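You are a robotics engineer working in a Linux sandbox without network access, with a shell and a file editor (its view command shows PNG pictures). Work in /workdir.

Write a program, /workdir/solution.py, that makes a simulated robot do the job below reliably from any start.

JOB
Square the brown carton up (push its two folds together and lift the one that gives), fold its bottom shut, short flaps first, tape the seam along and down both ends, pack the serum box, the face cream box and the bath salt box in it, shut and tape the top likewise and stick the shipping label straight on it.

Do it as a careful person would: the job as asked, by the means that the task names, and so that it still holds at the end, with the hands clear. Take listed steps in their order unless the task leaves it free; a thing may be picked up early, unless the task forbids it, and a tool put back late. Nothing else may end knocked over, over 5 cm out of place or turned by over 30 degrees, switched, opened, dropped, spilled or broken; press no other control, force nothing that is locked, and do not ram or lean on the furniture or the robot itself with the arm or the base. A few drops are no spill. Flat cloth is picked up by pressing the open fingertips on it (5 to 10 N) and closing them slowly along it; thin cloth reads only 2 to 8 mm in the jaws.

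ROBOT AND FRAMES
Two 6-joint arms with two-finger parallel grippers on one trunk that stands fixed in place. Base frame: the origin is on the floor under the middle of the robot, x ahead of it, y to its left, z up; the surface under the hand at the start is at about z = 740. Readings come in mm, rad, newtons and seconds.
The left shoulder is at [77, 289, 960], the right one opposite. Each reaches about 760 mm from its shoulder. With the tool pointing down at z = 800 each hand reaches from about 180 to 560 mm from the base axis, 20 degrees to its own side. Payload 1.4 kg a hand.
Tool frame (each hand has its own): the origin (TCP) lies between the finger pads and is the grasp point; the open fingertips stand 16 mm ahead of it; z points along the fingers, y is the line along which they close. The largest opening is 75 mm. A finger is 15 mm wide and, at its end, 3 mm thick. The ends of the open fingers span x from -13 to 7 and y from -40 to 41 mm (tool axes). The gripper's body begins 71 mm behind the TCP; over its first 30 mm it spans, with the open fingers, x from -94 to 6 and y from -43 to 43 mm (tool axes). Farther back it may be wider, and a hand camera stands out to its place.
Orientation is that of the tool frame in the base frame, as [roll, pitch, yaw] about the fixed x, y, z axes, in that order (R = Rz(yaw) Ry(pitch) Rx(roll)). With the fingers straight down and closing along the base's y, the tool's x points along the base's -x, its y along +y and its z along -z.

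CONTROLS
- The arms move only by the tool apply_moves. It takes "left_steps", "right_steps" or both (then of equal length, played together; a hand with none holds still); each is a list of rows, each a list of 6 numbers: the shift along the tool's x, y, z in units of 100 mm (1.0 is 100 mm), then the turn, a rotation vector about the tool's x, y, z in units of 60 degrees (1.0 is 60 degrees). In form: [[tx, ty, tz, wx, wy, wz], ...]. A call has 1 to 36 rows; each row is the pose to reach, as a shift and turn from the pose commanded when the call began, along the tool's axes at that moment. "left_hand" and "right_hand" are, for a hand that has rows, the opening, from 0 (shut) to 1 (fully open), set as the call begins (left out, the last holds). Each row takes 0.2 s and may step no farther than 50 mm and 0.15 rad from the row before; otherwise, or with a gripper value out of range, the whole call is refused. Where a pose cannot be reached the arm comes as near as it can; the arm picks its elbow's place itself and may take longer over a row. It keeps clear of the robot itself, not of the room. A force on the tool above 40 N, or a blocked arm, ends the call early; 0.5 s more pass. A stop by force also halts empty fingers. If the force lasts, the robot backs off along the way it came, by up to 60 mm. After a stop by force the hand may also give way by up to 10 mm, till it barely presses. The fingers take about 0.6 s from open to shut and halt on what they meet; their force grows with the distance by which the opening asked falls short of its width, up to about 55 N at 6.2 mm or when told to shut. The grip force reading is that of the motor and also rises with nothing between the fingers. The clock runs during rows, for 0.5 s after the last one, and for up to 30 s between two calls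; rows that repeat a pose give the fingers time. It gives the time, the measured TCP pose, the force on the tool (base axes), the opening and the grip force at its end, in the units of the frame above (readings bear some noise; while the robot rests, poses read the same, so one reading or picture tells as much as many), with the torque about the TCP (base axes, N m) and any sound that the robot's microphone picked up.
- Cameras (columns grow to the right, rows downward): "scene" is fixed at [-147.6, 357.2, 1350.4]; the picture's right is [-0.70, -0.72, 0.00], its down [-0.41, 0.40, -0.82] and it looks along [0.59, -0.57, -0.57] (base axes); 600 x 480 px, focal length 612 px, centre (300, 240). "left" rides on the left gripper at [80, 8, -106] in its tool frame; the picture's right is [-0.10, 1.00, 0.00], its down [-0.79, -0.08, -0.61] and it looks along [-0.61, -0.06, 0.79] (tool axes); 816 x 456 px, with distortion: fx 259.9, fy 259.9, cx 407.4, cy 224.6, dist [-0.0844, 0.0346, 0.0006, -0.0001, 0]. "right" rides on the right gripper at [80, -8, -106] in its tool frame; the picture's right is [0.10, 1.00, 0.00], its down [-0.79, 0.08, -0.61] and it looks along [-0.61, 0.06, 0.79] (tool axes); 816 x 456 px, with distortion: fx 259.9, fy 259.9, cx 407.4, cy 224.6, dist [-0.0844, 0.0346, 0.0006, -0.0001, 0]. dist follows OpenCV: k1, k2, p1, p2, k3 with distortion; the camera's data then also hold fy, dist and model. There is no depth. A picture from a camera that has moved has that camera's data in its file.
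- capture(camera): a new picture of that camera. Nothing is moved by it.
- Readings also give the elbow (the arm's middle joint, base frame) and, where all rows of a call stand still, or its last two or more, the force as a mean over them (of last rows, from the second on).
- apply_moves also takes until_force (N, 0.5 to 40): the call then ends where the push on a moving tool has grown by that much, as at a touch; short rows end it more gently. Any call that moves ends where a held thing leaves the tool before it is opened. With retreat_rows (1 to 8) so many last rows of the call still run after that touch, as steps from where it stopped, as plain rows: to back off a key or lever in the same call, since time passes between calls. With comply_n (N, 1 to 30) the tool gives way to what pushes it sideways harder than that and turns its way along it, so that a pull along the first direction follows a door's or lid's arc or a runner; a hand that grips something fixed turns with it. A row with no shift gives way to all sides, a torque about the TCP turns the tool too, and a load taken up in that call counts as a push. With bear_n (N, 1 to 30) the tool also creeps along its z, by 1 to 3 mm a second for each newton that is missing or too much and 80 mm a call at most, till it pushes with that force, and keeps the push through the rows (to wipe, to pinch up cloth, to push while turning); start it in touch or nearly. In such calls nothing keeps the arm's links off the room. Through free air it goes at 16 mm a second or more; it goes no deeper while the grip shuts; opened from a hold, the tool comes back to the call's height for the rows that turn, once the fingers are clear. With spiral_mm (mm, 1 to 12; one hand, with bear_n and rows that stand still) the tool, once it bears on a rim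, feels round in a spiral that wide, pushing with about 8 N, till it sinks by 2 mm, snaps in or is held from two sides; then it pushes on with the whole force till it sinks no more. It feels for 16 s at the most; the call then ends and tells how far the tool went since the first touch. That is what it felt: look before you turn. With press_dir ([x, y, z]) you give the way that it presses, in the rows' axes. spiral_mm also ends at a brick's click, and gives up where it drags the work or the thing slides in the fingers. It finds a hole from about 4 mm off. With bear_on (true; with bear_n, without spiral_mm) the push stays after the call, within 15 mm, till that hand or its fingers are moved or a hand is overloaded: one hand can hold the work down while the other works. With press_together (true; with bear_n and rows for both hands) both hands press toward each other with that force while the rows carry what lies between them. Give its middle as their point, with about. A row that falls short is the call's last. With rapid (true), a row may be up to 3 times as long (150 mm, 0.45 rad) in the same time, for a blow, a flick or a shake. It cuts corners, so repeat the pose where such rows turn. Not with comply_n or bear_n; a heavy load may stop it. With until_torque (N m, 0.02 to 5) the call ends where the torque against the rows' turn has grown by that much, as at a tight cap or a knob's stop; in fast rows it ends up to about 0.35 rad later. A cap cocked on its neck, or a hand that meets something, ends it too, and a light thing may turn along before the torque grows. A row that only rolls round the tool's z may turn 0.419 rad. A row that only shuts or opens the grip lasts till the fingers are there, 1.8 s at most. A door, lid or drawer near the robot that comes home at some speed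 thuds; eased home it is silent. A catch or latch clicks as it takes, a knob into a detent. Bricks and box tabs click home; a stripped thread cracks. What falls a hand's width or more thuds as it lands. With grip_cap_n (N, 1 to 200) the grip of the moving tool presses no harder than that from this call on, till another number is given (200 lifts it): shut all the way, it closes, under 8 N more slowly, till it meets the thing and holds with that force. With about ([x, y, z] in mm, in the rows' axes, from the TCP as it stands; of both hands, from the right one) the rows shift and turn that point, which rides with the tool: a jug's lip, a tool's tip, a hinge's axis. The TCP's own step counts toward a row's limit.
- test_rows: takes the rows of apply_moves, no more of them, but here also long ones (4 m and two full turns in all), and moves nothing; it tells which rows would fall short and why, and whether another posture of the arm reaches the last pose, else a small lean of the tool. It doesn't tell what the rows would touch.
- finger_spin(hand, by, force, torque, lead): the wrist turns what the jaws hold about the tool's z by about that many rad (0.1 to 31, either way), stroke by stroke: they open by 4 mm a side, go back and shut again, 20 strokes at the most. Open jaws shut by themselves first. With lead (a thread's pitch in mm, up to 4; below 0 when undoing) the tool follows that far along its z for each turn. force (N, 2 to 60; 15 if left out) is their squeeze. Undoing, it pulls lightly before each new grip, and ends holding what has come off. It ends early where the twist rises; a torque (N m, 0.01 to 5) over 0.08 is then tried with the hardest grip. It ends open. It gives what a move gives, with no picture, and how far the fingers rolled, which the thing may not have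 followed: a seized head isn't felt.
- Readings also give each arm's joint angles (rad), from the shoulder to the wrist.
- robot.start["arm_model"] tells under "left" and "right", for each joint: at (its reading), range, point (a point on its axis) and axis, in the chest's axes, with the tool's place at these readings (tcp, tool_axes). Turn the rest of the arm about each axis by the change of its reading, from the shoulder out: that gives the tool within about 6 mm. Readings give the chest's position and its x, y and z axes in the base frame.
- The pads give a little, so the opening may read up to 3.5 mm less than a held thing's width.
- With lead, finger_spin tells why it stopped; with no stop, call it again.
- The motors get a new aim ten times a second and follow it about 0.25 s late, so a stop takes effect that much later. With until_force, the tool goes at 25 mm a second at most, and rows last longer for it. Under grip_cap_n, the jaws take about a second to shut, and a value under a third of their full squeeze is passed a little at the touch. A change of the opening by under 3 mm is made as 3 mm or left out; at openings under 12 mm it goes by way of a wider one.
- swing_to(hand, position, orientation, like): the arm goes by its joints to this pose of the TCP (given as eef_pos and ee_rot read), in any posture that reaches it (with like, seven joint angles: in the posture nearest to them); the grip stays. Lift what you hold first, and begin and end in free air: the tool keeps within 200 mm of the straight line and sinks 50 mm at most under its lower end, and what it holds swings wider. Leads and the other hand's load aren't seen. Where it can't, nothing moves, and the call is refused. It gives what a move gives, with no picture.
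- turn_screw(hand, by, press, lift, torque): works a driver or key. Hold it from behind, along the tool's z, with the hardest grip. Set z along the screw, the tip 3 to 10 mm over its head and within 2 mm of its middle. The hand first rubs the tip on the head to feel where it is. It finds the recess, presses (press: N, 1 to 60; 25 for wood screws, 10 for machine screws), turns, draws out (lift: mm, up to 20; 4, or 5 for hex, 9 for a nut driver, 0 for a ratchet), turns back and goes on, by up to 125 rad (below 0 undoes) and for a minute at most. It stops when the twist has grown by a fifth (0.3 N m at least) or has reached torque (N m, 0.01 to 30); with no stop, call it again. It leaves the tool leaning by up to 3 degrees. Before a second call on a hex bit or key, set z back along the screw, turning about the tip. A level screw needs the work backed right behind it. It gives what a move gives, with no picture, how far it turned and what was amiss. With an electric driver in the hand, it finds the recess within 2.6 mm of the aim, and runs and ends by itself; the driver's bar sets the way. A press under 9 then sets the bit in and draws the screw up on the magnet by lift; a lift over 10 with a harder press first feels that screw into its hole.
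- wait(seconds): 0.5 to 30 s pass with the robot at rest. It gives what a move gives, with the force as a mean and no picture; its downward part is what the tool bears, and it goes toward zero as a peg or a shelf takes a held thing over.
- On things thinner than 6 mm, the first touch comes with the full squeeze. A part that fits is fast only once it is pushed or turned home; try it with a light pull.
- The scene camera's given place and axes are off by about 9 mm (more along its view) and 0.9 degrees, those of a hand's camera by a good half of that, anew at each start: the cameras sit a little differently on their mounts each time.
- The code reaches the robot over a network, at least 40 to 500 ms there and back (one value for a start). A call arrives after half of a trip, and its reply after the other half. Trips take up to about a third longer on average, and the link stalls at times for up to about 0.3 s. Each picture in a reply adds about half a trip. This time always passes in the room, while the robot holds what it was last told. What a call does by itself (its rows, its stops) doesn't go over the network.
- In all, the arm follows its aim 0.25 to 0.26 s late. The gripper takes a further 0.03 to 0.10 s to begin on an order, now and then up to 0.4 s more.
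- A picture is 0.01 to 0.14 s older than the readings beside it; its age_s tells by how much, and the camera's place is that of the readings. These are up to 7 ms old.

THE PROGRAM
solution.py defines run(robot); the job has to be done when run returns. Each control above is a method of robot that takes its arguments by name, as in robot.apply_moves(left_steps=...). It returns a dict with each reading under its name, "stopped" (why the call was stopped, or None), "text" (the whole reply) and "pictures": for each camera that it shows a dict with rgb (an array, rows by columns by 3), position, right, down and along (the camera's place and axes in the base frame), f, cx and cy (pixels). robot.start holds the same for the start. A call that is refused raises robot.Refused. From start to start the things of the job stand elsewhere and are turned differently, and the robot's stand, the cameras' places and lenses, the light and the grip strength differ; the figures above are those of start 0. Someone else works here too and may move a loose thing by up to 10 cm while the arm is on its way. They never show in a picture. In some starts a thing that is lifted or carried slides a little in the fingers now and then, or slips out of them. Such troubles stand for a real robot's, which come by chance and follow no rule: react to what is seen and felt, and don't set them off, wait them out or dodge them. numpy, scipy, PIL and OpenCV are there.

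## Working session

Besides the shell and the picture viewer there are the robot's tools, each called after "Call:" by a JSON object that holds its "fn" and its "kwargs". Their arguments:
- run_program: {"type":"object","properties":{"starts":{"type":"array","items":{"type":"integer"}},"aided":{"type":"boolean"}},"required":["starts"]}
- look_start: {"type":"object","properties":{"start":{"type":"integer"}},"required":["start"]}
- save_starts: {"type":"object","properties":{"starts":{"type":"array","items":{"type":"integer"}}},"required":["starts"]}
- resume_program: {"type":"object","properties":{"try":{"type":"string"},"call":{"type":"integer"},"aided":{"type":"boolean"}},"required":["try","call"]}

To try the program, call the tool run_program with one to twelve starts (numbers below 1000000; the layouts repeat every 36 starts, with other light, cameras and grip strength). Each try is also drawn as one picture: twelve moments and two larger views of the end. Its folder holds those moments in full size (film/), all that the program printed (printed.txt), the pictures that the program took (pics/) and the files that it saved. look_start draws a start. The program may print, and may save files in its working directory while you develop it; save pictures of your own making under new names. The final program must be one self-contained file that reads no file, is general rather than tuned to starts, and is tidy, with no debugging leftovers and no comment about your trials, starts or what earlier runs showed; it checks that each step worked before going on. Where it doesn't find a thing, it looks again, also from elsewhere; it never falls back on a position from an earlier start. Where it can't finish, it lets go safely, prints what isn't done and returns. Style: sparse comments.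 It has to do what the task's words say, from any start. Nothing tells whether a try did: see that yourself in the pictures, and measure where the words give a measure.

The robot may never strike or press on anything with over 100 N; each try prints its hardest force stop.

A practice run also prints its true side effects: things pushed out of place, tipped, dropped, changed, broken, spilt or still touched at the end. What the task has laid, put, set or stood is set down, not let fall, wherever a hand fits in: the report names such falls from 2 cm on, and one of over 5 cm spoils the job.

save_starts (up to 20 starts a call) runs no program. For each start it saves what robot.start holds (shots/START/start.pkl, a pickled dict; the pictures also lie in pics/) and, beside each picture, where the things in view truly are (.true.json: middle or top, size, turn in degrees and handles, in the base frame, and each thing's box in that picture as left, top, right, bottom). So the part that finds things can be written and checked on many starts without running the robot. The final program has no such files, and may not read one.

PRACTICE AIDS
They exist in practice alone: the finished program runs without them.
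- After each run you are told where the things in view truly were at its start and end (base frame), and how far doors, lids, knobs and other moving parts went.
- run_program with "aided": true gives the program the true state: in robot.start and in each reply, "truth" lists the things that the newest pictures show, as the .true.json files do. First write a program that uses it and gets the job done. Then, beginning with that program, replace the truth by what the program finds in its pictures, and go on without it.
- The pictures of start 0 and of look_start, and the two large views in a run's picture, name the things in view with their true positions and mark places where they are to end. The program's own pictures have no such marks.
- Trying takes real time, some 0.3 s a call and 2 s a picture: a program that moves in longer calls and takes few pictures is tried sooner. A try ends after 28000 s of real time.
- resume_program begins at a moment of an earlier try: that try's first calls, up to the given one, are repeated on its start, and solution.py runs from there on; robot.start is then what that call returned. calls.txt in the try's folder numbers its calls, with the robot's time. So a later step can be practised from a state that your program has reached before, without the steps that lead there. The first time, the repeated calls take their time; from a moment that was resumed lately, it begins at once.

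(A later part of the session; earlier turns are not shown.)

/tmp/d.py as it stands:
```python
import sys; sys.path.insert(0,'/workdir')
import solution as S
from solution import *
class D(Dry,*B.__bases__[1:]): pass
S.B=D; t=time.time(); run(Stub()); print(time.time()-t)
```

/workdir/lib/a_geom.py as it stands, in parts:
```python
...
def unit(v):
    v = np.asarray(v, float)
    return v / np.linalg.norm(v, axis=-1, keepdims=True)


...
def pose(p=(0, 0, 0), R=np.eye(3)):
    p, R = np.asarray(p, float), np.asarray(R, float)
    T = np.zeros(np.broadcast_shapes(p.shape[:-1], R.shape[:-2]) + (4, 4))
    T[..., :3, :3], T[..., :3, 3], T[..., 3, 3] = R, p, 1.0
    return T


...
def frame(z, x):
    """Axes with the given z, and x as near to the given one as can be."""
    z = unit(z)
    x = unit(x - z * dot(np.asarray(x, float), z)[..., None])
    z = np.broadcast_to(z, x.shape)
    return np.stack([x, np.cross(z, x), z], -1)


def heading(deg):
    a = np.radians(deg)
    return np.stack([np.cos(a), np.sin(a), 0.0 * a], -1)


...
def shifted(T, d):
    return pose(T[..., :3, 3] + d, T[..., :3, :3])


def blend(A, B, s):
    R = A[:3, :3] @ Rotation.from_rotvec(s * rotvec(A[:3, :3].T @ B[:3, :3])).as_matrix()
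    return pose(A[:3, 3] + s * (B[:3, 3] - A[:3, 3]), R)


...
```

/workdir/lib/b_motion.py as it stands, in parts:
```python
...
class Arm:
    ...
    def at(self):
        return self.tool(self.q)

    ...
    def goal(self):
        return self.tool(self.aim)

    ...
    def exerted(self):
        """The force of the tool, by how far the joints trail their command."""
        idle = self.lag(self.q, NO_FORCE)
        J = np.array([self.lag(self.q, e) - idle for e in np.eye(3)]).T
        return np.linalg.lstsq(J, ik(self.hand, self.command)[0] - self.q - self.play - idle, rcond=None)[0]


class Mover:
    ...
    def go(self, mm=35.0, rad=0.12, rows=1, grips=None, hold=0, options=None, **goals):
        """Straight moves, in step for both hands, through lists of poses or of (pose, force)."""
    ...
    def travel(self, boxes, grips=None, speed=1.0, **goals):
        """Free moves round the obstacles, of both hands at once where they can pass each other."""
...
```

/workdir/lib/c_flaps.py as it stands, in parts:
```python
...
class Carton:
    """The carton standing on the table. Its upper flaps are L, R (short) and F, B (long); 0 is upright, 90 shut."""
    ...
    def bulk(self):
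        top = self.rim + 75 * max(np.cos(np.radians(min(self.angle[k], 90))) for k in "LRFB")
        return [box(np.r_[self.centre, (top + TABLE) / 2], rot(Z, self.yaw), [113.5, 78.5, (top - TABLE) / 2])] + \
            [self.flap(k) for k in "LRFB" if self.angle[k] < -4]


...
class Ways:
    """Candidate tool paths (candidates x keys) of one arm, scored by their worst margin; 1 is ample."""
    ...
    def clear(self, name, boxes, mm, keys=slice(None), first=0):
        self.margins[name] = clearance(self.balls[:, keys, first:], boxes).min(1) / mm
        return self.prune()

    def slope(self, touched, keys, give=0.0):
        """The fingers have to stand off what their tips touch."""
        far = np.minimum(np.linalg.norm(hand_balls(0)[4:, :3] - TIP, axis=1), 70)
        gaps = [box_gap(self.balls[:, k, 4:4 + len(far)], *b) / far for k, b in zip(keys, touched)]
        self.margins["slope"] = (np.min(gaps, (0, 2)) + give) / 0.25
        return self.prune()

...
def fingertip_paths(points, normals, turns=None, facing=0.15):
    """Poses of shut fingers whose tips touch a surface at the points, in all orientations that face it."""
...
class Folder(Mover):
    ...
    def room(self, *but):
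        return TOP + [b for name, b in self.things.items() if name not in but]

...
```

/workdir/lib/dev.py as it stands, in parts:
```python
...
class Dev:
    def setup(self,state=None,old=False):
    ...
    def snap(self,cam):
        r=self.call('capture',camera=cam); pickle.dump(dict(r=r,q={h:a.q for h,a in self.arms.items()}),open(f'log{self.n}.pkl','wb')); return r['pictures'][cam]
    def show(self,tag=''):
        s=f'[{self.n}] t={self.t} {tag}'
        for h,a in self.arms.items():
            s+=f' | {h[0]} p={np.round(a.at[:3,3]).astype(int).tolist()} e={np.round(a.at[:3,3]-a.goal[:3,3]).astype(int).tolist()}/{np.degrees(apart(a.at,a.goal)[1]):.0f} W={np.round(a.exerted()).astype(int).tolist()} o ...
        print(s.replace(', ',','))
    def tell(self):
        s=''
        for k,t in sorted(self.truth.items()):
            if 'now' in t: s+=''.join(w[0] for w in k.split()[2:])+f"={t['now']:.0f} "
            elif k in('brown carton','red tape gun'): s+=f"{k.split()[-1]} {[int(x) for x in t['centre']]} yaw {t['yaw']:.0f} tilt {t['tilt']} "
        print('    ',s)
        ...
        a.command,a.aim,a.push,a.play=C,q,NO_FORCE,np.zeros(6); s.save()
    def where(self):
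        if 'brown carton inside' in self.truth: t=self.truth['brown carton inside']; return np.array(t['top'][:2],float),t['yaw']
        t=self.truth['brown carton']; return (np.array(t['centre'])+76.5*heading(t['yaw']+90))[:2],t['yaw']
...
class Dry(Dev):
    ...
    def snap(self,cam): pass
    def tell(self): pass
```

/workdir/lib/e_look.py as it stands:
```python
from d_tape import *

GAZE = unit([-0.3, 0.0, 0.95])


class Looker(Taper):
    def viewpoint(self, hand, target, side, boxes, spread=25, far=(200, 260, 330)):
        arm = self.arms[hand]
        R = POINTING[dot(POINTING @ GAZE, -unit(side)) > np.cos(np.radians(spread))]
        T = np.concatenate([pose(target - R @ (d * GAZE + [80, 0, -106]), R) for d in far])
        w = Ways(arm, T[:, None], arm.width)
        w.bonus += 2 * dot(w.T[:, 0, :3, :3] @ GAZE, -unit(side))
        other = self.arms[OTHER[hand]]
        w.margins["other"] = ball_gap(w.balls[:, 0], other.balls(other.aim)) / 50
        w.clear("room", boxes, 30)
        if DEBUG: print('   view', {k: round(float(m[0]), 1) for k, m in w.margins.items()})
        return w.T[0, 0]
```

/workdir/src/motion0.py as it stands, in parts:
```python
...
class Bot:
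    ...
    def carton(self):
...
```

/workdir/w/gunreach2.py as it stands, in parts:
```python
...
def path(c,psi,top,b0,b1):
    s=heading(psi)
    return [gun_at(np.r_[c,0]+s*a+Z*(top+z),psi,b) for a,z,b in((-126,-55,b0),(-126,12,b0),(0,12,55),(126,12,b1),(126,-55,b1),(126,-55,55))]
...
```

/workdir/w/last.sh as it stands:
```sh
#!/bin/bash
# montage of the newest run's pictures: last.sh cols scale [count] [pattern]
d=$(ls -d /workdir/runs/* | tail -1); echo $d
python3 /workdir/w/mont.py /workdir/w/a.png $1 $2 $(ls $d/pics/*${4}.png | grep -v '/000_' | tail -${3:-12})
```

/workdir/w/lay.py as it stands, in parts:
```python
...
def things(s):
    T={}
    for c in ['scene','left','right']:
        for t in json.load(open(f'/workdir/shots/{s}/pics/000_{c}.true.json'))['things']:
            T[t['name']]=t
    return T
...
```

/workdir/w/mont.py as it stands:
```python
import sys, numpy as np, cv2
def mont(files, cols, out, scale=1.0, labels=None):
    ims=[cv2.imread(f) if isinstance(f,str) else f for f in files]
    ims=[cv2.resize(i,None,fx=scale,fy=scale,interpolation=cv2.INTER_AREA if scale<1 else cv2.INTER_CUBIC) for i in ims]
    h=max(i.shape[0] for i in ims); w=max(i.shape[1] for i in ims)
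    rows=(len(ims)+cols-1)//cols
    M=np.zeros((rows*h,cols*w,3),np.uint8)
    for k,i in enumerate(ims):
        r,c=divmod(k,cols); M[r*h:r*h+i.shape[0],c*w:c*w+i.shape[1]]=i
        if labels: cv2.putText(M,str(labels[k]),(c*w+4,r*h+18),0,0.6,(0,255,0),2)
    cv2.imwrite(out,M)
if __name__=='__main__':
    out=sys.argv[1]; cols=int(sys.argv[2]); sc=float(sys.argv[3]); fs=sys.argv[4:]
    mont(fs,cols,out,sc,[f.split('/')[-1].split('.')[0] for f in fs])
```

View /workdir/w/a.png

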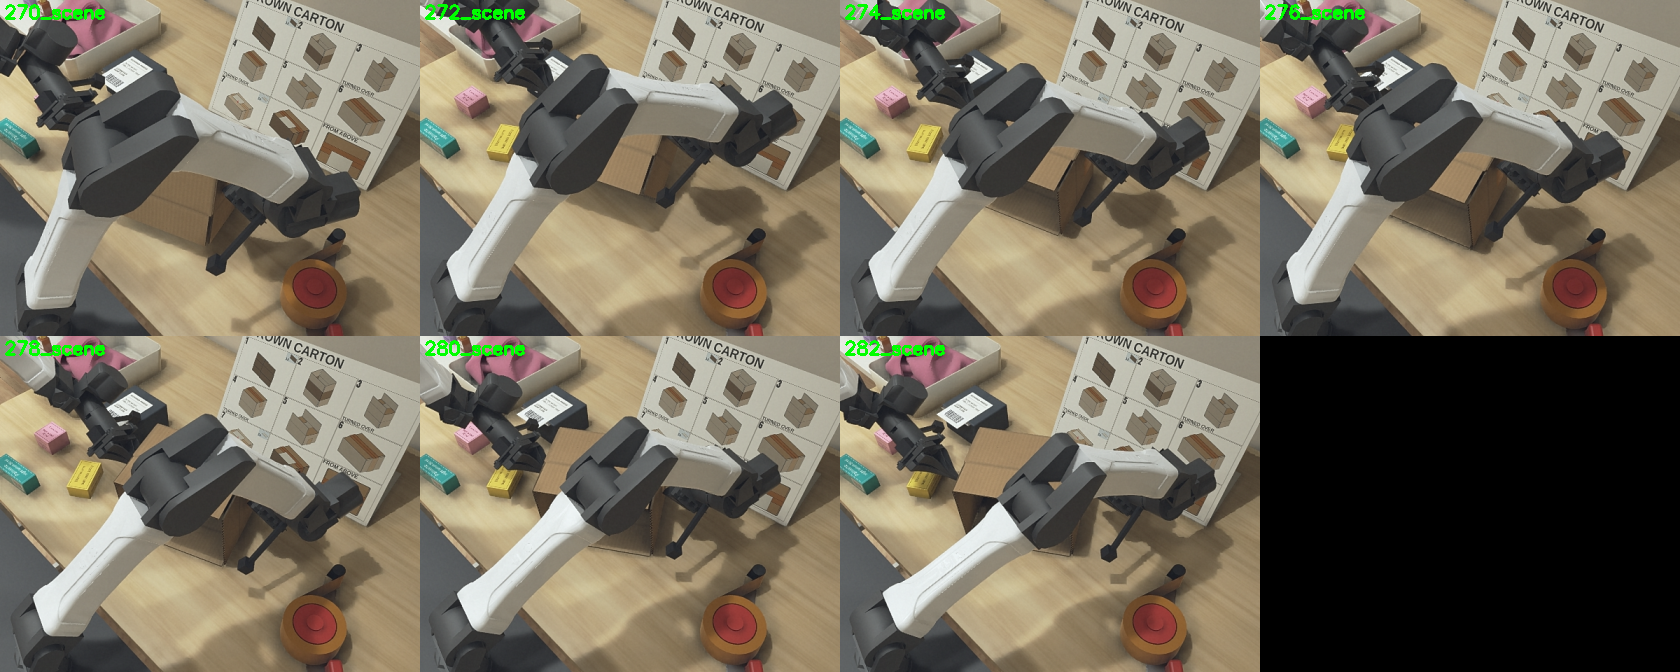

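```bash
cd /workdir
cat > lib/f_turn.py <<'E'
from e_look import *

CORNERS = np.array([[x, y, z] for x in (-113.5, 113.5) for y in (-78.5, 78.5) for z in (-54, 126)])


def rolled(yaw, roll):
    """The carton's axes; at a roll of 90 it stands bottom up, at 180 it lies open to the robot."""
    return rot(heading(yaw), -roll) @ np.column_stack([heading(yaw), -Z, heading(yaw + 90)])


def resting(corners, R):
    return TABLE - (corners @ R.T)[:, 2].min()


class Turner(Looker):
    def lay_ways(self, carton, centre, yaw):
        pivot = np.array([0.0, 48.0, -24.0])
        end = centre + (rolled(yaw, 180) @ pivot)[:2]
        places = [(carton.centre + (rolled(carton.yaw, 90) @ pivot)[:2], carton.yaw, 90, 0)]
        places += [(end + s * heading(yaw + 90)[:2], yaw, roll, push)
                   for roll, s, push in ((110, -105, 0.3), (130, -55, 1), (150, 8, 1), (165, 12, 0.3), (180, 0, 0.3))]
        P = np.array([np.r_[p, resting(CORNERS - pivot, rolled(y, roll))] for p, y, roll, _ in places])
        yaws, rolls, push = np.array([p[1:] for p in places], float).T
        walls = [box(p + rolled(y, r) @ ([0, 0, 36] - pivot), rolled(y, r), [113.5, 88, 100]) for p, y, r in zip(P, yaws, rolls)]
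        ways = {}
        for h in HANDS:
            n = -SIDE[h] * heading(yaws)
            w = Ways(self.arms[h], fingertip_paths(P + 113.5 * n, n, np.array([rot(Z, k * (yaws - yaw)) for k in (1, 0.6)]), 0.2))
            ways[h] = w.slope(walls, range(len(P))).clear("room", self.room(), 20)
        return ways, yaws, push

    def lay_over(self, carton, centre, yaw, squeeze=5.0):
        """Pinches both end walls and rolls the carton away from the robot onto its side."""
        ways, yaws, push = self.lay_ways(carton, centre, yaw)
        paths = {h: w.T[0] for h, w in ways.items()}
        if DEBUG: print('   turn', [{k: round(float(m[0]), 1) for k, m in w.margins.items()} for w in ways.values()])
        out = {h: -SIDE[h] * heading(yaws) for h in HANDS}
        self.travel(self.room() + carton.bulk(), dict.fromkeys(HANDS, 0), **{h: shifted(T[0], 30 * out[h][0]) for h, T in paths.items()})
        self.go(mm=12, **{h: shifted(T[0], 3 * out[h][0]) for h, T in paths.items()})
        keys = {h: [(T, -squeeze * n - p * Z) for T, n, p in zip(paths[h], out[h], push)] for h in HANDS}
        self.go(rows=4, hold=1, **{h: k[0] for h, k in keys.items()}); self.show('pinch')
        self.go(mm=14, hold=1, **{h: k[1:] for h, k in keys.items()}); self.show('lying')
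        self.go(rows=3, **{h: [T[-1], shifted(T[-1], 30 * out[h][-1] + 10 * Z)] for h, T in paths.items()})

    def tip_ways(self, centre, yaw, goal, depth):
        grid = np.array(list(itertools.product((8, 16, 24), (-30, -15, 0, 15, 30), (1, -1), (-15, 0, 15))), float)
        first, skew, flip, aside = grid[grid[:, 1] * grid[:, 2] >= -15].T
        corners, keys = CORNERS * [1, 1, 0] + np.outer(np.where(CORNERS[:, 2] > 0, 126, -depth), Z), []
        for roll, share, lift in ((0, 1, 0), (15, 0.7, 0), (35, 0.3, 10), (60, 0.1, 12), (88, -0.25, 14), (90, -0.25, -2)):
            y = yaw + (goal.yaw - yaw) * roll / 90
            K, H = rolled(y, 180 + roll), rolled(y, 180 + roll + share * first[:, None, None].ravel()[:, None].ravel()[0] * 0)
            H = rot(heading(y), -share * first) @ K
            middle = np.r_[centre + (goal.centre - centre) * roll / 90, resting(corners, K) + lift]
            R = rot(H[:, :, 1], skew) @ frame(-H[:, :, 2], -flip[:, None] * H[:, :, 0])
            keys.append(pose(middle + K @ [0, 76.75, 116.5] + np.outer(aside, K[:, 0]), R))
        w = Ways(self.right, np.stack([keys[0] @ pose([0, 0, -55])] + keys, 1), 40)
        w.bonus -= (0.015 * first + 0.005 * np.abs(skew) + 0.005 * np.abs(aside))[w.index]
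        return w.clear("room", self.room(), 25)

    def tip_up(self, centre, yaw, goal, depth):
        """Takes the lying carton by its upper flap and stands it up at goal, that flap on top."""
        w = self.tip_ways(centre, yaw, goal, depth)
        if DEBUG: print('   tip', {k: round(float(m[0]), 1) for k, m in w.margins.items()}, w.T[0, 0, :3, :3].round(1).T.tolist())
        T = list(w.T[0])
        K = rolled(yaw, 180)
        lying = box(np.r_[centre, TABLE + 78.5] + K[:, 2] * (126 - depth) / 2, K, [113.5, 78.5, (126 + depth) / 2])
        self.travel(self.room() + [lying], dict(right=46), left=self.rest("left"), right=T[0])
        self.go(mm=15, right=T[1])
        self.go(grips=dict(right=0), hold=5, options=dict(grip_cap_n=25)); self.show('gripped')
        self.go(mm=16, rad=0.08, hold=1, right=T[2:]); self.show('stands')
        self.go(grips=dict(right=40), hold=3, options=dict(grip_cap_n=200))
        self.go(mm=20, right=shifted(T[-1], 60 * Z))

    def rest(self, hand):
        return pose([300, 260 * SIDE[hand], 990], frame(unit([0.2, 0, -1]), -X))
E
sed -i 's/            K, H = rolled(y, 180 + roll), rolled.*/            K = rolled(y, 180 + roll)/' lib/f_turn.py
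cat > solution.py <<'E'
import sys; sys.path.insert(0,'/workdir/lib')
from dev import *
from f_turn import *
class B(Dev,Turner): pass
def run(robot):
    b=B(robot).setup('060_start19/state199')
    c=Carton((393,-180),-40,916); c.angle.update(R=91,L=93,F=90,B=90)
    b.things['gun']=box([402,-561,770],rot(Z,45),[155,65,30])
    b.lay_over(c,np.array([500,-160.]),-65); b.snap('scene'); b.tell()
    b.tip_up(np.array([500,-160.]),-65,Carton((460,-180),-45,847),54)
    b.travel(b.room(),right=b.rest('right'))
    b.snap('scene'); b.tell()
E
python3 /tmp/d.py 2>&1 | cut -c1-200; sed -n 196,201p runs/060_start19/calls.txt | cut -c1-150
```

```text
   turn [{'reach': 2.4, 'trunk': 2.0, 'slope': 1.7, 'room': 6.1}, {'reach': 1.7, 'trunk': 8.0, 'slope': 1.3, 'room': 2.9}]
[202] t=394.0 pinch | l p=[267,-131,898] e=[0,0,0]/0 W=[4,-3,0] o=0.0 | r p=[452,-305,900] e=[0,0,0]/0 W=[-4,3,0] o=61.9
[203] t=399.7 lying | l p=[470,-32,875] e=[0,0,0]/0 W=[2,-5,0] o=0.0 | r p=[568,-269,877] e=[0,0,0]/0 W=[-2,5,0] o=61.9
   tip {'reach': 1.0, 'trunk': 1.2, 'room': 4.5} [[-0.0, -1.0, 0.2], [-0.4, -0.2, -0.9], [0.9, -0.1, -0.4]]
[207] t=411.7 gripped | l p=[300,260,990] e=[0,0,0]/0 W=[0,0,0] o=0.0 | r p=[388,-196,895] e=[0,0,0]/0 W=[0,0,0] o=61.9
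[208] t=416.6 stands | l p=[300,260,990] e=[0,0,0]/0 W=[0,0,0] o=0.0 | r p=[504,-115,908] e=[0,0,0]/0 W=[0,0,0] o=61.9
0.4319932460784912
196 382.6 s apply_moves
197 383.9 s apply_moves
198 385.5 s apply_moves
199 386.9 s apply_moves
200 392.6 s apply_moves
201 394.1 s apply_moves
```

Call:
{"fn": "resume_program", "kwargs": {"try": "060_start19", "call": 199, "aided": true}}

```text
start 19: the program ran to its end; ended at 427 s after 14 calls; force stops 0; side effects: none; picture: runs/061_start19/film.png
truly, at the start (base frame, mm): brown carton middle [385.0, -148.0, 742.0], turned -75.0 degrees; serum box middle [257.0, 189.0, 759.0], turned 96.0 degrees; brown carton inside top [342.0, -159.0, 818.0], turned -75.0 degrees; face cream box middle [382.0, 232.0, 760.0], turned -85.0 degrees; bath salt box middle [360.0, 64.0, 756.0], turned 33.0 degrees; shipping label middle [539.0, 130.0, 815.0], turned -88.0 degrees; brown carton left bottom flap middle [294.0, -136.0, 748.0], turned to 0.0 degrees (shut 90.0, open 0.0); brown carton front bottom flap middle [299.0, -171.0, 742.0], turned to 0.0 degrees (shut 90.0, open 0.0); brown carton left wall middle [375.0, -114.0, 748.0], turned to 2.0 degrees (shut 90.0, open 0.0); brown carton left top flap middle [457.0, -91.0, 748.0], turned to 0.0 degrees (shut 90.0, open 0.0); brown carton back bottom flap middle [339.0, -316.0, 751.0], turned to 0.0 degrees (shut 90.0, open 0.0); brown carton front top flap middle [470.0, -124.0, 742.0], turned to 0.0 degrees (shut 90.0, open 0.0); brown carton back wall middle [424.0, -292.0, 751.0], turned to 178.0 degrees (shut 90.0, open 0.0); brown carton right bottom flap middle [352.0, -348.0, 744.0], turned to -0.0 degrees (shut 90.0, open 0.0); brown carton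 back top flap middle [510.0, -269.0, 751.0], turned to 0.0 degrees (shut 90.0, open 0.0); red tape gun middle [435.0, -466.0, 769.0], turned 4.0 degrees
truly, at the end (base frame, mm): brown carton middle [424.0, -230.0, 866.0], turned -49.0 degrees; serum box middle [257.0, 189.0, 759.0], turned 96.0 degrees; brown carton inside top [482.0, -180.0, 911.0], turned -49.0 degrees; face cream box middle [382.0, 232.0, 760.0], turned -85.0 degrees; bath salt box middle [360.0, 64.0, 756.0], turned 33.0 degrees; shipping label middle [539.0, 130.0, 815.0], turned -88.0 degrees; brown carton front bottom flap middle [453.0, -205.0, 917.0], turned to 90.3 degrees (shut 90.0, open 0.0); brown carton left bottom flap middle [435.0, -128.0, 911.0], turned to 93.1 degrees (shut 90.0, open 0.0); brown carton left wall middle [411.0, -98.0, 866.0], turned to 87.5 degrees (shut 90.0, open 0.0); brown carton front top flap middle [424.0, -230.0, 778.0], turned to 0.9 degrees (shut 90.0, open 0.0); brown carton right bottom flap middle [533.0, -238.0, 913.0], turned to 90.6 degrees (shut 90.0, open 0.0); brown carton back bottom flap middle [515.0, -160.0, 917.0], turned to 90.3 degrees (shut 90.0, open 0.0); brown carton left top flap middle [412.0, -98.0, 782.0], turned to 1.2 degrees (shut 90.0, open 0.0); brown carton right wall middle [557.0, -268.0, 866.0], turned to 87.5 degrees (shut 90.0, open 0.0); brown carton back wall middle [544.0, -135.0, 866.0], turned to 92.5 degrees (shut 90.0, open 0.0); brown carton right top flap middle [557.0, -268.0, 782.0], turned to -0.0 degrees (shut 90.0, open 0.0)
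truly, parts that move: brown carton left bottom flap turns from 90 (shut) to 0 (open) degrees: 0 at the start, 0 to 93.4 on the way, 93.1 at the end; brown carton front bottom flap turns from 90 (shut) to 0 (open) degrees: 0 at the start, 0 to 90.4 on the way, 90.3 at the end; brown carton left wall turns from 90 (shut) to 0 (open) degrees: 2 at the start, 2 to 87.5 on the way, 87.5 at the end; brown carton left top flap turns from 90 (shut) to 0 (open) degrees: 0 at the start, 0 to 1.2 on the way, 1.2 at the end; brown carton back bottom flap turns from 90 (shut) to 0 (open) degrees: 0 at the start, 0 to 90.3 on the way, 90.3 at the end; brown carton front top flap turns from 90 (shut) to 0 (open) degrees: 0 at the start, -9.3 to 3.1 on the way, 0.9 at the end; brown carton back wall turns from 90 (shut) to 0 (open) degrees: 178 at the start, 92.5 to 178 on the way, 92.5 at the end; brown carton right bottom flap turns from 90 (shut) to 0 (open) degrees: -0 at the start, -0 to 90.8 on the way, 90.6 at the end
   turn [{'reach': 2.4, 'trunk': 2.0, 'slope': 1.7, 'room': 6.1}, {'reach': 1.7, 'trunk': 8.0, 'slope': 1.3, 'room': 2.9}]
[202] t=394.3 pinch | l p=[270,-130,902] e=[3,1,3]/1 W=[4,-4,-1] o=0.0 | r p=[449,-302,900] e=[-3,3,0]/1 W=[-3,2,0] o=0.0
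[203] t=400.0 lying | l p=[474,-48,894] e=[4,-15,19]/5 W=[0,-1,0] o=0.0 | r p=[555,-252,884] e=[-13,17,7]/5 W=[0,1,-2] o=0.0
     carton [379, -218, 866] yaw -53 tilt 90 bbf=90 btf=1 bw=92 lbf=93 ltf=1 lw=88 rbf=91 rtf=-0 rw=88 
   tip {'reach': 1.0, 'trunk': 1.2, 'room': 4.5} [[-0.0, -1.0, 0.2], [-0.4, -0.2, -0.9], [0.9, -0.1, -0.4]]
[208] t=413.9 gripped | l p=[297,260,991] e=[-3,0,1]/0 W=[0,0,-1] o=0.0 | r p=[402,-177,930] e=[14,18,35]/12 W=[0,-2,-9] o=0.0
[209] t=418.8 stands | l p=[297,260,991] e=[-3,0,1]/0 W=[0,0,-1] o=0.0 | r p=[513,-111,936] e=[9,4,28]/5 W=[3,-1,-6] o=0.0
     carton [424, -230, 866] yaw -49 tilt 90 bbf=90 bw=92 fbf=90 ftf=1 lbf=93 ltf=1 lw=88 rbf=91 rtf=-0 rw=88
```

```bash
cd /workdir; bash w/last.sh 2 1.0 2
```

```text
/workdir/runs/061_start19
```

View /workdir/w/a.png

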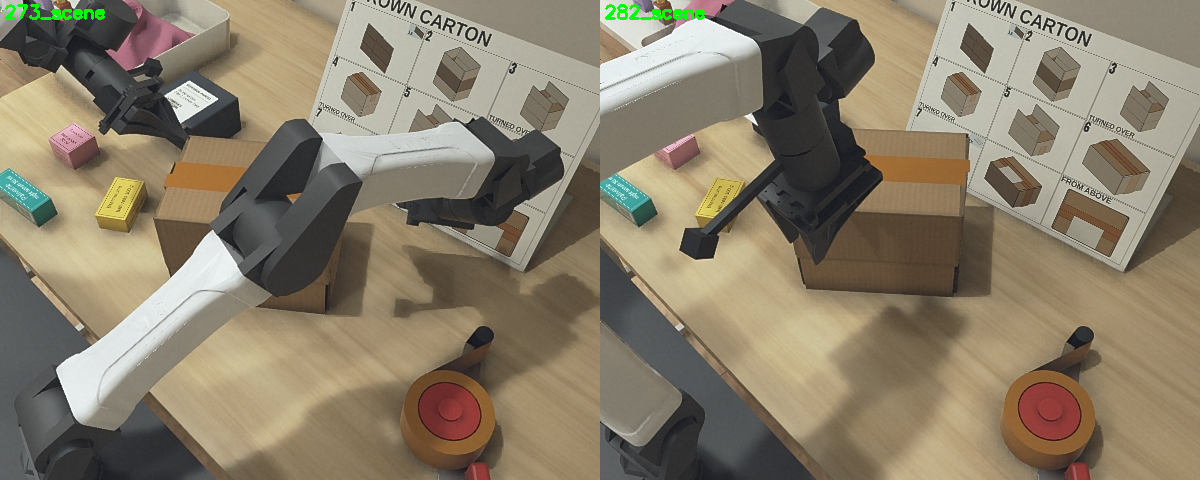

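```bash
cd /workdir; python3 - <<'E'
s=open('lib/f_turn.py').read()
s=s.replace('''        self.go(mm=14, hold=1, **{h: k[1:] for h, k in keys.items()}); self.show('lying')
''','''        for i in range(1,6):
            self.go(mm=14, **{h: k[i] for h, k in keys.items()}); self.show('lying'); self.tips()
''')
s=s.replace("self.show('pinch')","self.show('pinch'); self.tips(); print([T[0,:3,:3].T.round(1).tolist() for T in paths.values()])")
open('lib/f_turn.py','w').write(s)
s=open('lib/dev.py').read()
s=s.replace('''    def where(self):''','''    def tips(s):
        s.snap('scene'); t=s.truth
        if 'brown carton left wall' not in t or 'brown carton right wall' not in t: return s.tell()
        l,r=t['brown carton left wall'],t['brown carton right wall']; c=(np.array(l['centre'])+r['centre'])/2; x=unit(np.array(r['centre'])-l['centre'])
        z=unit(l['axis']); f=[k for k in t if 'top flap' in k][0]; z=z*np.sign(z@(np.array(t[f]['centre'])-c)); K=pose(c,frame(z,x))
        print('     tips',[put(inv(K)@a.at,TIP).round().astype(int).tolist() for a in s.arms.values()],'top dir',z.round(2))
    def where(self):''')
s=s.replace("    def tell(self): pass","    def tell(self): pass\n    def tips(self): pass")
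open('lib/dev.py','w').write(s)
E
sed -i '/tip_up/d;/b.travel(b.room(),right=b.rest/d;/^    b.snap(.scene.); b.tell()/d' solution.py; cat solution.py
```

```text
import sys; sys.path.insert(0,'/workdir/lib')
from dev import *
from f_turn import *
class B(Dev,Turner): pass
def run(robot):
    b=B(robot).setup('060_start19/state199')
    c=Carton((393,-180),-40,916); c.angle.update(R=91,L=93,F=90,B=90)
    b.things['gun']=box([402,-561,770],rot(Z,45),[155,65,30])
    b.lay_over(c,np.array([500,-160.]),-65); b.snap('scene'); b.tell()
```

Call:
{"fn": "resume_program", "kwargs": {"try": "060_start19", "call": 199, "aided": true}}

```text
start 19: the program ran to its end; ended at 409 s after 16 calls; force stops 0; side effects: none; picture: runs/062_start19/film.png
truly, at the start (base frame, mm): brown carton middle [385.0, -148.0, 742.0], turned -75.0 degrees; serum box middle [257.0, 189.0, 759.0], turned 96.0 degrees; brown carton inside top [342.0, -159.0, 818.0], turned -75.0 degrees; face cream box middle [382.0, 232.0, 760.0], turned -85.0 degrees; bath salt box middle [360.0, 64.0, 756.0], turned 33.0 degrees; shipping label middle [539.0, 130.0, 815.0], turned -88.0 degrees; brown carton left bottom flap middle [294.0, -136.0, 748.0], turned to 0.0 degrees (shut 90.0, open 0.0); brown carton front bottom flap middle [299.0, -171.0, 742.0], turned to 0.0 degrees (shut 90.0, open 0.0); brown carton left wall middle [375.0, -114.0, 748.0], turned to 2.0 degrees (shut 90.0, open 0.0); brown carton left top flap middle [457.0, -91.0, 748.0], turned to 0.0 degrees (shut 90.0, open 0.0); brown carton back bottom flap middle [339.0, -316.0, 751.0], turned to 0.0 degrees (shut 90.0, open 0.0); brown carton front top flap middle [470.0, -124.0, 742.0], turned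 to 0.0 degrees (shut 90.0, open 0.0); brown carton back wall middle [424.0, -292.0, 751.0], turned to 178.0 degrees (shut 90.0, open 0.0); brown carton right bottom flap middle [352.0, -348.0, 744.0], turned to -0.0 degrees (shut 90.0, open 0.0); brown carton back top flap middle [510.0, -269.0, 751.0], turned to 0.0 degrees (shut 90.0, open 0.0); red tape gun middle [435.0, -466.0, 769.0], turned 4.0 degrees
truly, at the end (base frame, mm): brown carton middle [379.0, -217.0, 866.0], turned -53.0 degrees; serum box middle [257.0, 189.0, 759.0], turned 96.0 degrees; face cream box middle [382.0, 232.0, 760.0], turned -85.0 degrees; bath salt box middle [360.0, 64.0, 756.0], turned 33.0 degrees; shipping label middle [539.0, 130.0, 815.0], turned -88.0 degrees; brown carton right wall middle [509.0, -262.0, 866.0], turned to 87.5 degrees (shut 90.0, open 0.0); brown carton left wall middle [374.0, -84.0, 866.0], turned to 87.5 degrees (shut 90.0, open 0.0); brown carton right bottom flap middle [488.0, -231.0, 913.0], turned to 90.7 degrees (shut 90.0, open 0.0); brown carton left bottom flap middle [396.0, -115.0, 911.0], turned to 93.1 degrees (shut 90.0, open 0.0); brown carton right top flap middle [509.0, -262.0, 782.0], turned to -0.0 degrees (shut 90.0, open 0.0); brown carton back wall middle [505.0, -129.0, 866.0], turned to 92.5 degrees (shut 90.0, open 0.0); brown carton back bottom flap middle [474.0, -152.0, 917.0], turned to 90.3 degrees (shut 90.0, open 0.0); brown carton left top flap middle [375.0, -85.0, 782.0], turned to 1.2 degrees (shut 90.0, open 0.0); brown carton back top flap middle [504.0, -130.0, 778.0], turned to 1.1 degrees (shut 90.0, open 0.0); brown carton front bottom flap middle [409.0, -194.0, 917.0], turned to 90.3 degrees (shut 90.0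, open 0.0); carton leaflet middle [768.0, -244.0, 873.0], turned -82.0 degrees
truly, parts that move: brown carton left bottom flap turns from 90 (shut) to 0 (open) degrees: 0 at the start, 0 to 93.4 on the way, 93.1 at the end; brown carton front bottom flap turns from 90 (shut) to 0 (open) degrees: 0 at the start, 0 to 90.4 on the way, 90.3 at the end; brown carton left wall turns from 90 (shut) to 0 (open) degrees: 2 at the start, 2 to 87.5 on the way, 87.5 at the end; brown carton left top flap turns from 90 (shut) to 0 (open) degrees: 0 at the start, 0 to 1.2 on the way, 1.2 at the end; brown carton back bottom flap turns from 90 (shut) to 0 (open) degrees: 0 at the start, 0 to 90.3 on the way, 90.3 at the end; brown carton front top flap turns from 90 (shut) to 0 (open) degrees: 0 at the start, 0 to 2 on the way, 1.3 at the end; brown carton back wall turns from 90 (shut) to 0 (open) degrees: 178 at the start, 92.5 to 178 on the way, 92.5 at the end; brown carton right bottom flap turns from 90 (shut) to 0 (open) degrees: -0 at the start, -0 to 90.8 on the way, 90.7 at the end
   turn [{'reach': 2.4, 'trunk': 2.0, 'slope': 1.7, 'room': 6.1}, {'reach': 1.7, 'trunk': 8.0, 'slope': 1.3, 'room': 2.9}]
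[202] t=394.2 pinch | l p=[271,-129,900] e=[3,2,2]/1 W=[3,-3,0] o=0.0 | r p=[449,-303,900] e=[-4,2,0]/1 W=[-3,2,0] o=0.0
     tips [[-114, 46, -26], [114, 48, -24]] top dir [-0. -0. -1.]
[[[0.6, 0.6, -0.5], [0.7, -0.1, 0.7], [0.4, -0.8, -0.5]], [[-0.9, 0.4, 0.3], [0.5, 0.5, 0.7], [0.1, 0.7, -0.7]]]
[204] t=397.4 lying | l p=[379,-88,954] e=[4,-11,21]/5 W=[1,-2,-2] o=0.0 | r p=[460,-303,933] e=[-13,10,-1]/5 W=[0,2,0] o=0.0
     tips [[-96, 7, -81], [105, 51, -57]] top dir [-0. -0. -1.]
[206] t=399.5 lying | l p=[422,-66,955] e=[2,-10,10]/4 W=[0,0,0] o=0.0 | r p=[506,-274,947] e=[-12,18,1]/5 W=[0,0,0] o=0.0
     tips [[-89, -41, -81], [108, -3, -71]] top dir [-0. -0. -1.]
[208] t=401.9 lying | l p=[475,-43,943] e=[-2,-14,10]/4 W=[0,0,0] o=0.0 | r p=[562,-247,935] e=[-13,19,0]/5 W=[1,1,0] o=0.0
     tips [[-77, -98, -69], [118, -65, -59]] top dir [-0. -0. -1.]
[210] t=403.6 lying | l p=[482,-43,927] e=[2,-15,18]/5 W=[0,0,0] o=0.0 | r p=[567,-242,923] e=[-12,22,12]/5 W=[0,1,-2] o=0.0
     tips [[-72, -100, -54], [118, -68, -47]] top dir [-0.01 -0.01 -1.  ]
[212] t=405.5 lying | l p=[472,-46,892] e=[2,-14,17]/5 W=[1,-1,-1] o=0.0 | r p=[555,-249,884] e=[-13,20,7]/6 W=[0,0,-2] o=0.0
     tips [[-70, -96, -19], [121, -54, -9]] top dir [-0. -0. -1.]
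     carton [379, -217, 866] yaw -53 tilt 90 bbf=90 btf=1 bw=92 fbf=90 lbf=93 ltf=1 lw=88 rtf=-0 rw=88
```

```bash
cd /workdir; python3 - <<'E'
import pickle,sys
sys.path.insert(0,'lib')
from dev import *
from f_turn import *
for r,n,yaw in (('060',202,-40),('060',203,-70),('060',209,-70),('062',202,-40)):
    d=pickle.load(open(f'runs/{r}_start19/state{n}.pkl','rb'))
    print(r,n,[(h,(a.at[:3,:3].T@(-SIDE[h]*heading(yaw))).round(2).tolist(),a.exerted().round(1).tolist()) for h,a in d['arms'].items()])
E
```

```text
060 202 [('left', [-0.18, -0.68, -0.71], [4.0, -4.3, -1.2]), ('right', [-0.59, -0.66, -0.47], [-3.3, 2.3, 0.5])]
060 203 [('left', [-0.01, -0.61, -0.79], [1.7, -5.1, -0.9]), ('right', [-0.43, -0.66, -0.62], [-0.6, 3.8, -0.1])]
060 209 [('left', [0.0, -0.62, -0.78], [0.8, -2.4, 1.1]), ('right', [-0.42, -0.66, -0.61], [-1.8, 3.2, 0.0])]
062 202 [('left', [-0.09, -0.6, -0.79], [3.4, -3.4, -0.3]), ('right', [-0.92, 0.06, -0.38], [-3.2, 2.4, 0.3])]
```

```bash
cd /workdir; cat > solution.py <<'E'
import sys; sys.path.insert(0,'/workdir/lib')
from dev import *
from f_turn import *
class B(Dev,Turner): pass
def run(robot):
    b=B(robot).setup('060_start19/state199')
    c=Carton((393,-180),-40,916); c.angle.update(R=91,L=93,F=90,B=90)
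    b.things['gun']=box([402,-561,770],rot(Z,45),[155,65,30])
    ways,yaws,push=b.lay_ways(c,np.array([500,-160.]),-65)
    P={h:w.T[0] for h,w in ways.items()}
    out={h:-SIDE[h]*heading(yaws) for h in HANDS}
    b.travel(b.room()+c.bulk(),dict.fromkeys(HANDS,0),**{h:shifted(T[0],30*out[h][0]) for h,T in P.items()})
    b.go(mm=12,**{h:shifted(T[0],3*out[h][0]) for h,T in P.items()})
    b.go(rows=4,hold=1,**{h:(T[0],-5*out[h][0]) for h,T in P.items()}); b.show('pinch'); b.tips()
    for s in (.15,.3,.45,.6,.8):
        b.go(mm=14,**{h:(blend(T[0],T[1],s),-5*unit(out[h][0]*(1-s)+out[h][1]*s)) for h,T in P.items()}); b.show(s); b.tips()
E
```

```text
(no output)
```

Call:
{"fn": "resume_program", "kwargs": {"try": "060_start19", "call": 199, "aided": true}}

```text
start 19: the program ran to its end; ended at 404 s after 14 calls; force stops 0; side effects: none; picture: runs/063_start19/film.png
truly, at the start (base frame, mm): brown carton middle [385.0, -148.0, 742.0], turned -75.0 degrees; serum box middle [257.0, 189.0, 759.0], turned 96.0 degrees; brown carton inside top [342.0, -159.0, 818.0], turned -75.0 degrees; face cream box middle [382.0, 232.0, 760.0], turned -85.0 degrees; bath salt box middle [360.0, 64.0, 756.0], turned 33.0 degrees; shipping label middle [539.0, 130.0, 815.0], turned -88.0 degrees; brown carton left bottom flap middle [294.0, -136.0, 748.0], turned to 0.0 degrees (shut 90.0, open 0.0); brown carton front bottom flap middle [299.0, -171.0, 742.0], turned to 0.0 degrees (shut 90.0, open 0.0); brown carton left wall middle [375.0, -114.0, 748.0], turned to 2.0 degrees (shut 90.0, open 0.0); brown carton left top flap middle [457.0, -91.0, 748.0], turned to 0.0 degrees (shut 90.0, open 0.0); brown carton back bottom flap middle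 [339.0, -316.0, 751.0], turned to 0.0 degrees (shut 90.0, open 0.0); brown carton front top flap middle [470.0, -124.0, 742.0], turned to 0.0 degrees (shut 90.0, open 0.0); brown carton back wall middle [424.0, -292.0, 751.0], turned to 178.0 degrees (shut 90.0, open 0.0); brown carton right bottom flap middle [352.0, -348.0, 744.0], turned to -0.0 degrees (shut 90.0, open 0.0); brown carton back top flap middle [510.0, -269.0, 751.0], turned to 0.0 degrees (shut 90.0, open 0.0); red tape gun middle [435.0, -466.0, 769.0], turned 4.0 degrees
truly, at the end (base frame, mm): brown carton middle [377.0, -216.0, 866.0], turned -55.0 degrees; serum box middle [257.0, 189.0, 759.0], turned 96.0 degrees; brown carton inside top [440.0, -172.0, 911.0], turned -55.0 degrees; face cream box middle [382.0, 232.0, 760.0], turned -85.0 degrees; bath salt box middle [360.0, 64.0, 756.0], turned 33.0 degrees; shipping label middle [539.0, 130.0, 815.0], turned -88.0 degrees; brown carton left bottom flap middle [398.0, -115.0, 911.0], turned to 93.1 degrees (shut 90.0, open 0.0); brown carton right bottom flap middle [485.0, -235.0, 913.0], turned to 90.7 degrees (shut 90.0, open 0.0); brown carton left wall middle [378.0, -83.0, 866.0], turned to 87.5 degrees (shut 90.0, open 0.0); brown carton right wall middle [506.0, -267.0, 866.0], turned to 87.5 degrees (shut 90.0, open 0.0); brown carton front bottom flap middle [408.0, -194.0, 917.0], turned to 90.3 degrees (shut 90.0, open 0.0); brown carton back bottom flap middle [475.0, -156.0, 917.0], turned to 90.3 degrees (shut 90.0, open 0.0); brown carton right top flap middle [505.0, -267.0, 782.0], turned to -0.0 degrees (shut 90.0, open 0.0); brown carton left top flap middle [378.0, -84.0, 782.0], turned to 1.2 degrees (shut 90.0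, open 0.0); brown carton back wall middle [506.0, -134.0, 866.0], turned to 92.5 degrees (shut 90.0, open 0.0); brown carton front top flap middle [377.0, -216.0, 778.0], turned to 1.3 degrees (shut 90.0, open 0.0)
truly, parts that move: brown carton left bottom flap turns from 90 (shut) to 0 (open) degrees: 0 at the start, 0 to 93.4 on the way, 93.1 at the end; brown carton front bottom flap turns from 90 (shut) to 0 (open) degrees: 0 at the start, 0 to 90.4 on the way, 90.3 at the end; brown carton left wall turns from 90 (shut) to 0 (open) degrees: 2 at the start, 2 to 87.5 on the way, 87.5 at the end; brown carton left top flap turns from 90 (shut) to 0 (open) degrees: 0 at the start, 0 to 1.2 on the way, 1.2 at the end; brown carton back bottom flap turns from 90 (shut) to 0 (open) degrees: 0 at the start, 0 to 90.3 on the way, 90.3 at the end; brown carton front top flap turns from 90 (shut) to 0 (open) degrees: 0 at the start, 0 to 2 on the way, 1.3 at the end; brown carton back wall turns from 90 (shut) to 0 (open) degrees: 178 at the start, 92.5 to 178 on the way, 92.5 at the end; brown carton right bottom flap turns from 90 (shut) to 0 (open) degrees: -0 at the start, -0 to 90.8 on the way, 90.7 at the end
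[202] t=394.2 pinch | l p=[269,-131,902] e=[2,0,3]/1 W=[4,-4,-1] o=0.0 | r p=[449,-303,901] e=[-4,3,0]/2 W=[-3,3,0] o=0.0
     tips [[-114, 47, -27], [114, 48, -25]] top dir [-0. -0. -1.]
[204] t=395.9 0.15 | l p=[283,-124,907] e=[-1,-1,3]/0 W=[4,-4,-1] o=0.0 | r p=[453,-305,904] e=[-2,1,-2]/1 W=[-3,3,0] o=0.0
     tips [[-115, 47, -26], [114, 51, -28]] top dir [-0.02  0.02 -1.  ]
[206] t=397.7 0.3 | l p=[299,-113,907] e=[-1,1,-2]/1 W=[4,-4,0] o=0.0 | r p=[456,-306,909] e=[-2,1,-2]/1 W=[-3,3,0] o=0.0
     tips [[-115, 46, -26], [114, 54, -33]] top dir [-0.02  0.02 -1.  ]
[208] t=399.5 0.45 | l p=[313,-106,910] e=[-3,1,-4]/1 W=[3,-4,0] o=0.0 | r p=[458,-308,914] e=[-3,1,-2]/1 W=[-2,3,0] o=0.0
     tips [[-114, 48, -27], [113, 56, -35]] top dir [-0.03  0.01 -1.  ]
[210] t=401.2 0.6 | l p=[328,-98,915] e=[-4,0,-4]/1 W=[2,-4,1] o=0.0 | r p=[462,-309,920] e=[-2,2,-1]/1 W=[-3,3,0] o=0.0
     tips [[-114, 43, -40], [114, 56, -43]] top dir [-0. -0. -1.]
[212] t=403.0 0.8 | l p=[355,-96,938] e=[2,-9,12]/3 W=[1,-1,0] o=0.0 | r p=[459,-303,929] e=[-10,9,1]/3 W=[-1,2,0] o=0.0
     tips [[-101, 31, -64], [106, 50, -53]] top dir [-0. -0. -1.]
```

```bash
cd /workdir; sed -i 's/-5\*/-10*/g; s/for s in (.15,.3,.45,.6,.8)/for s in (.3,.6,1)/' solution.py; cat >> solution.py <<'E'
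    for i in (2,3,4,5):
        b.go(mm=14,**{h:(T[i],-10*out[h][i]-push[i]*Z) for h,T in P.items()}); b.show(i); b.tips()
E
```

```text
(no output)
```

Call:
{"fn": "resume_program", "kwargs": {"try": "060_start19", "call": 199, "aided": true}}

```text
start 19: the program ran to its end; ended at 409 s after 18 calls; force stops 0; side effects: carton right is still touched; carton left is still touched; picture: runs/064_start19/film.png
truly, at the start (base frame, mm): brown carton middle [385.0, -148.0, 742.0], turned -75.0 degrees; serum box middle [257.0, 189.0, 759.0], turned 96.0 degrees; brown carton inside top [342.0, -159.0, 818.0], turned -75.0 degrees; face cream box middle [382.0, 232.0, 760.0], turned -85.0 degrees; bath salt box middle [360.0, 64.0, 756.0], turned 33.0 degrees; shipping label middle [539.0, 130.0, 815.0], turned -88.0 degrees; brown carton left bottom flap middle [294.0, -136.0, 748.0], turned to 0.0 degrees (shut 90.0, open 0.0); brown carton front bottom flap middle [299.0, -171.0, 742.0], turned to 0.0 degrees (shut 90.0, open 0.0); brown carton left wall middle [375.0, -114.0, 748.0], turned to 2.0 degrees (shut 90.0, open 0.0); brown carton left top flap middle [457.0, -91.0, 748.0], turned to 0.0 degrees (shut 90.0, open 0.0); brown carton back bottom flap middle [339.0, -316.0, 751.0], turned to 0.0 degrees (shut 90.0, open 0.0); brown carton front top flap middle [470.0, -124.0, 742.0], turned to 0.0 degrees (shut 90.0, open 0.0); brown carton back wall middle [424.0, -292.0, 751.0], turned to 178.0 degrees (shut 90.0, open 0.0); brown carton right bottom flap middle [352.0, -348.0, 744.0], turned to -0.0 degrees (shut 90.0, open 0.0); brown carton back top flap middle [510.0, -269.0, 751.0], turned to 0.0 degrees (shut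 90.0, open 0.0); red tape gun middle [435.0, -466.0, 769.0], turned 4.0 degrees
truly, at the end (base frame, mm): brown carton middle [498.0, -162.0, 931.0], turned -62.0 degrees; serum box middle [257.0, 189.0, 759.0], turned 96.0 degrees; brown carton inside top [575.0, -120.0, 917.0], turned -62.0 degrees; face cream box middle [382.0, 232.0, 760.0], turned -85.0 degrees; bath salt box middle [360.0, 64.0, 756.0], turned 33.0 degrees; shipping label middle [539.0, 130.0, 815.0], turned -88.0 degrees; brown carton left wall middle [500.0, -38.0, 882.0], turned to 87.5 degrees (shut 90.0, open 0.0); brown carton right wall middle [604.0, -235.0, 882.0], turned to 87.4 degrees (shut 90.0, open 0.0); brown carton right top flap middle [557.0, -260.0, 816.0], turned to -0.0 degrees (shut 90.0, open 0.0); brown carton left top flap middle [453.0, -63.0, 816.0], turned to 1.2 degrees (shut 90.0, open 0.0); brown carton left bottom flap middle [541.0, -59.0, 918.0], turned to 92.7 degrees (shut 90.0, open 0.0); brown carton front bottom flap middle [552.0, -133.0, 946.0], turned to 90.3 degrees (shut 90.0, open 0.0); brown carton front top flap middle [449.0, -187.0, 861.0], turned to 1.2 degrees (shut 90.0, open 0.0); brown carton back bottom flap middle [608.0, -110.0, 897.0], turned to 90.3 degrees (shut 90.0, open 0.0); brown carton back wall middle [606.0, -111.0, 834.0], turned to 92.6 degrees (shut 90.0, open 0.0); brown carton back top flap middle [554.0, -139.0, 768.0], turned to 6.2 degrees (shut 90.0, open 0.0)
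truly, parts that move: brown carton left bottom flap turns from 90 (shut) to 0 (open) degrees: 0 at the start, 0 to 93.4 on the way, 92.7 at the end; brown carton front bottom flap turns from 90 (shut) to 0 (open) degrees: 0 at the start, 0 to 90.4 on the way, 90.3 at the end; brown carton left wall turns from 90 (shut) to 0 (open) degrees: 2 at the start, 2 to 87.5 on the way, 87.5 at the end; brown carton left top flap turns from 90 (shut) to 0 (open) degrees: 0 at the start, 0 to 1.2 on the way, 1.2 at the end; brown carton back bottom flap turns from 90 (shut) to 0 (open) degrees: 0 at the start, 0 to 90.3 on the way, 90.3 at the end; brown carton front top flap turns from 90 (shut) to 0 (open) degrees: 0 at the start, 0 to 2 on the way, 1.2 at the end; brown carton back wall turns from 90 (shut) to 0 (open) degrees: 178 at the start, 92.5 to 178 on the way, 92.6 at the end; brown carton right bottom flap turns from 90 (shut) to 0 (open) degrees: -0 at the start, -0 to 90.8 on the way, 90.8 at the end
[202] t=394.2 pinch | l p=[270,-130,903] e=[3,0,5]/1 W=[8,-7,-1] o=0.0 | r p=[448,-302,902] e=[-4,4,2]/1 W=[-7,6,0] o=0.0
     tips [[-114, 46, -29], [113, 48, -26]] top dir [-0. -0. -1.]
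[204] t=396.2 0.3 | l p=[299,-114,908] e=[0,0,-1]/0 W=[7,-7,0] o=0.0 | r p=[455,-306,910] e=[-3,2,-1]/2 W=[-6,7,0] o=0.0
     tips [[-114, 46, -28], [113, 52, -30]] top dir [-0.02 -0.01 -1.  ]
[206] t=398.1 0.6 | l p=[328,-97,913] e=[-4,1,-6]/1 W=[5,-7,1] o=0.0 | r p=[460,-306,921] e=[-4,4,0]/2 W=[-5,7,0] o=0.0
     tips [[-114, 47, -29], [111, 58, -34]] top dir [-0.06 -0.05 -1.  ]
[208] t=400.2 1 | l p=[370,-80,934] e=[-5,-3,2]/1 W=[5,-9,0] o=0.0 | r p=[470,-308,935] e=[-3,6,0]/2 W=[-4,7,0] o=0.0
     tips [[-113, 51, -30], [113, 61, -35]] top dir [-0.18 -0.06 -0.98]
[210] t=402.4 2 | l p=[412,-60,941] e=[-8,-4,-4]/1 W=[4,-7,0] o=0.0 | r p=[513,-286,946] e=[-5,6,-1]/1 W=[-5,7,-1] o=0.0
     tips [[-114, 49, -30], [112, 59, -30]] top dir [-0.32 -0.18 -0.93]
[212] t=404.8 3 | l p=[476,-33,942] e=[-1,-4,9]/3 W=[5,-8,-3] o=0.0 | r p=[572,-261,935] e=[-3,4,0]/1 W=[-5,8,-1] o=0.0
     tips [[-113, 47, -28], [112, 52, -12]] top dir [-0.54 -0.3  -0.79]
[214] t=406.6 4 | l p=[481,-33,922] e=[0,-6,13]/3 W=[5,-10,-2] o=0.0 | r p=[578,-259,914] e=[0,4,2]/1 W=[-5,8,0] o=0.0
     tips [[-112, 38, -10], [112, 38, 5]] top dir [-0.57 -0.31 -0.76]
[216] t=408.5 5 | l p=[471,-38,888] e=[1,-5,13]/2 W=[6,-11,-2] o=0.0 | r p=[566,-265,875] e=[-1,4,-2]/1 W=[-4,8,0] o=0.0
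     carton [498, -161, 931] yaw -62 tilt 129 bbf=90 btf=6 bw=93 fbf=90 ftf=1 lbf=93 ltf=1 lw=88 rtf=-0
```

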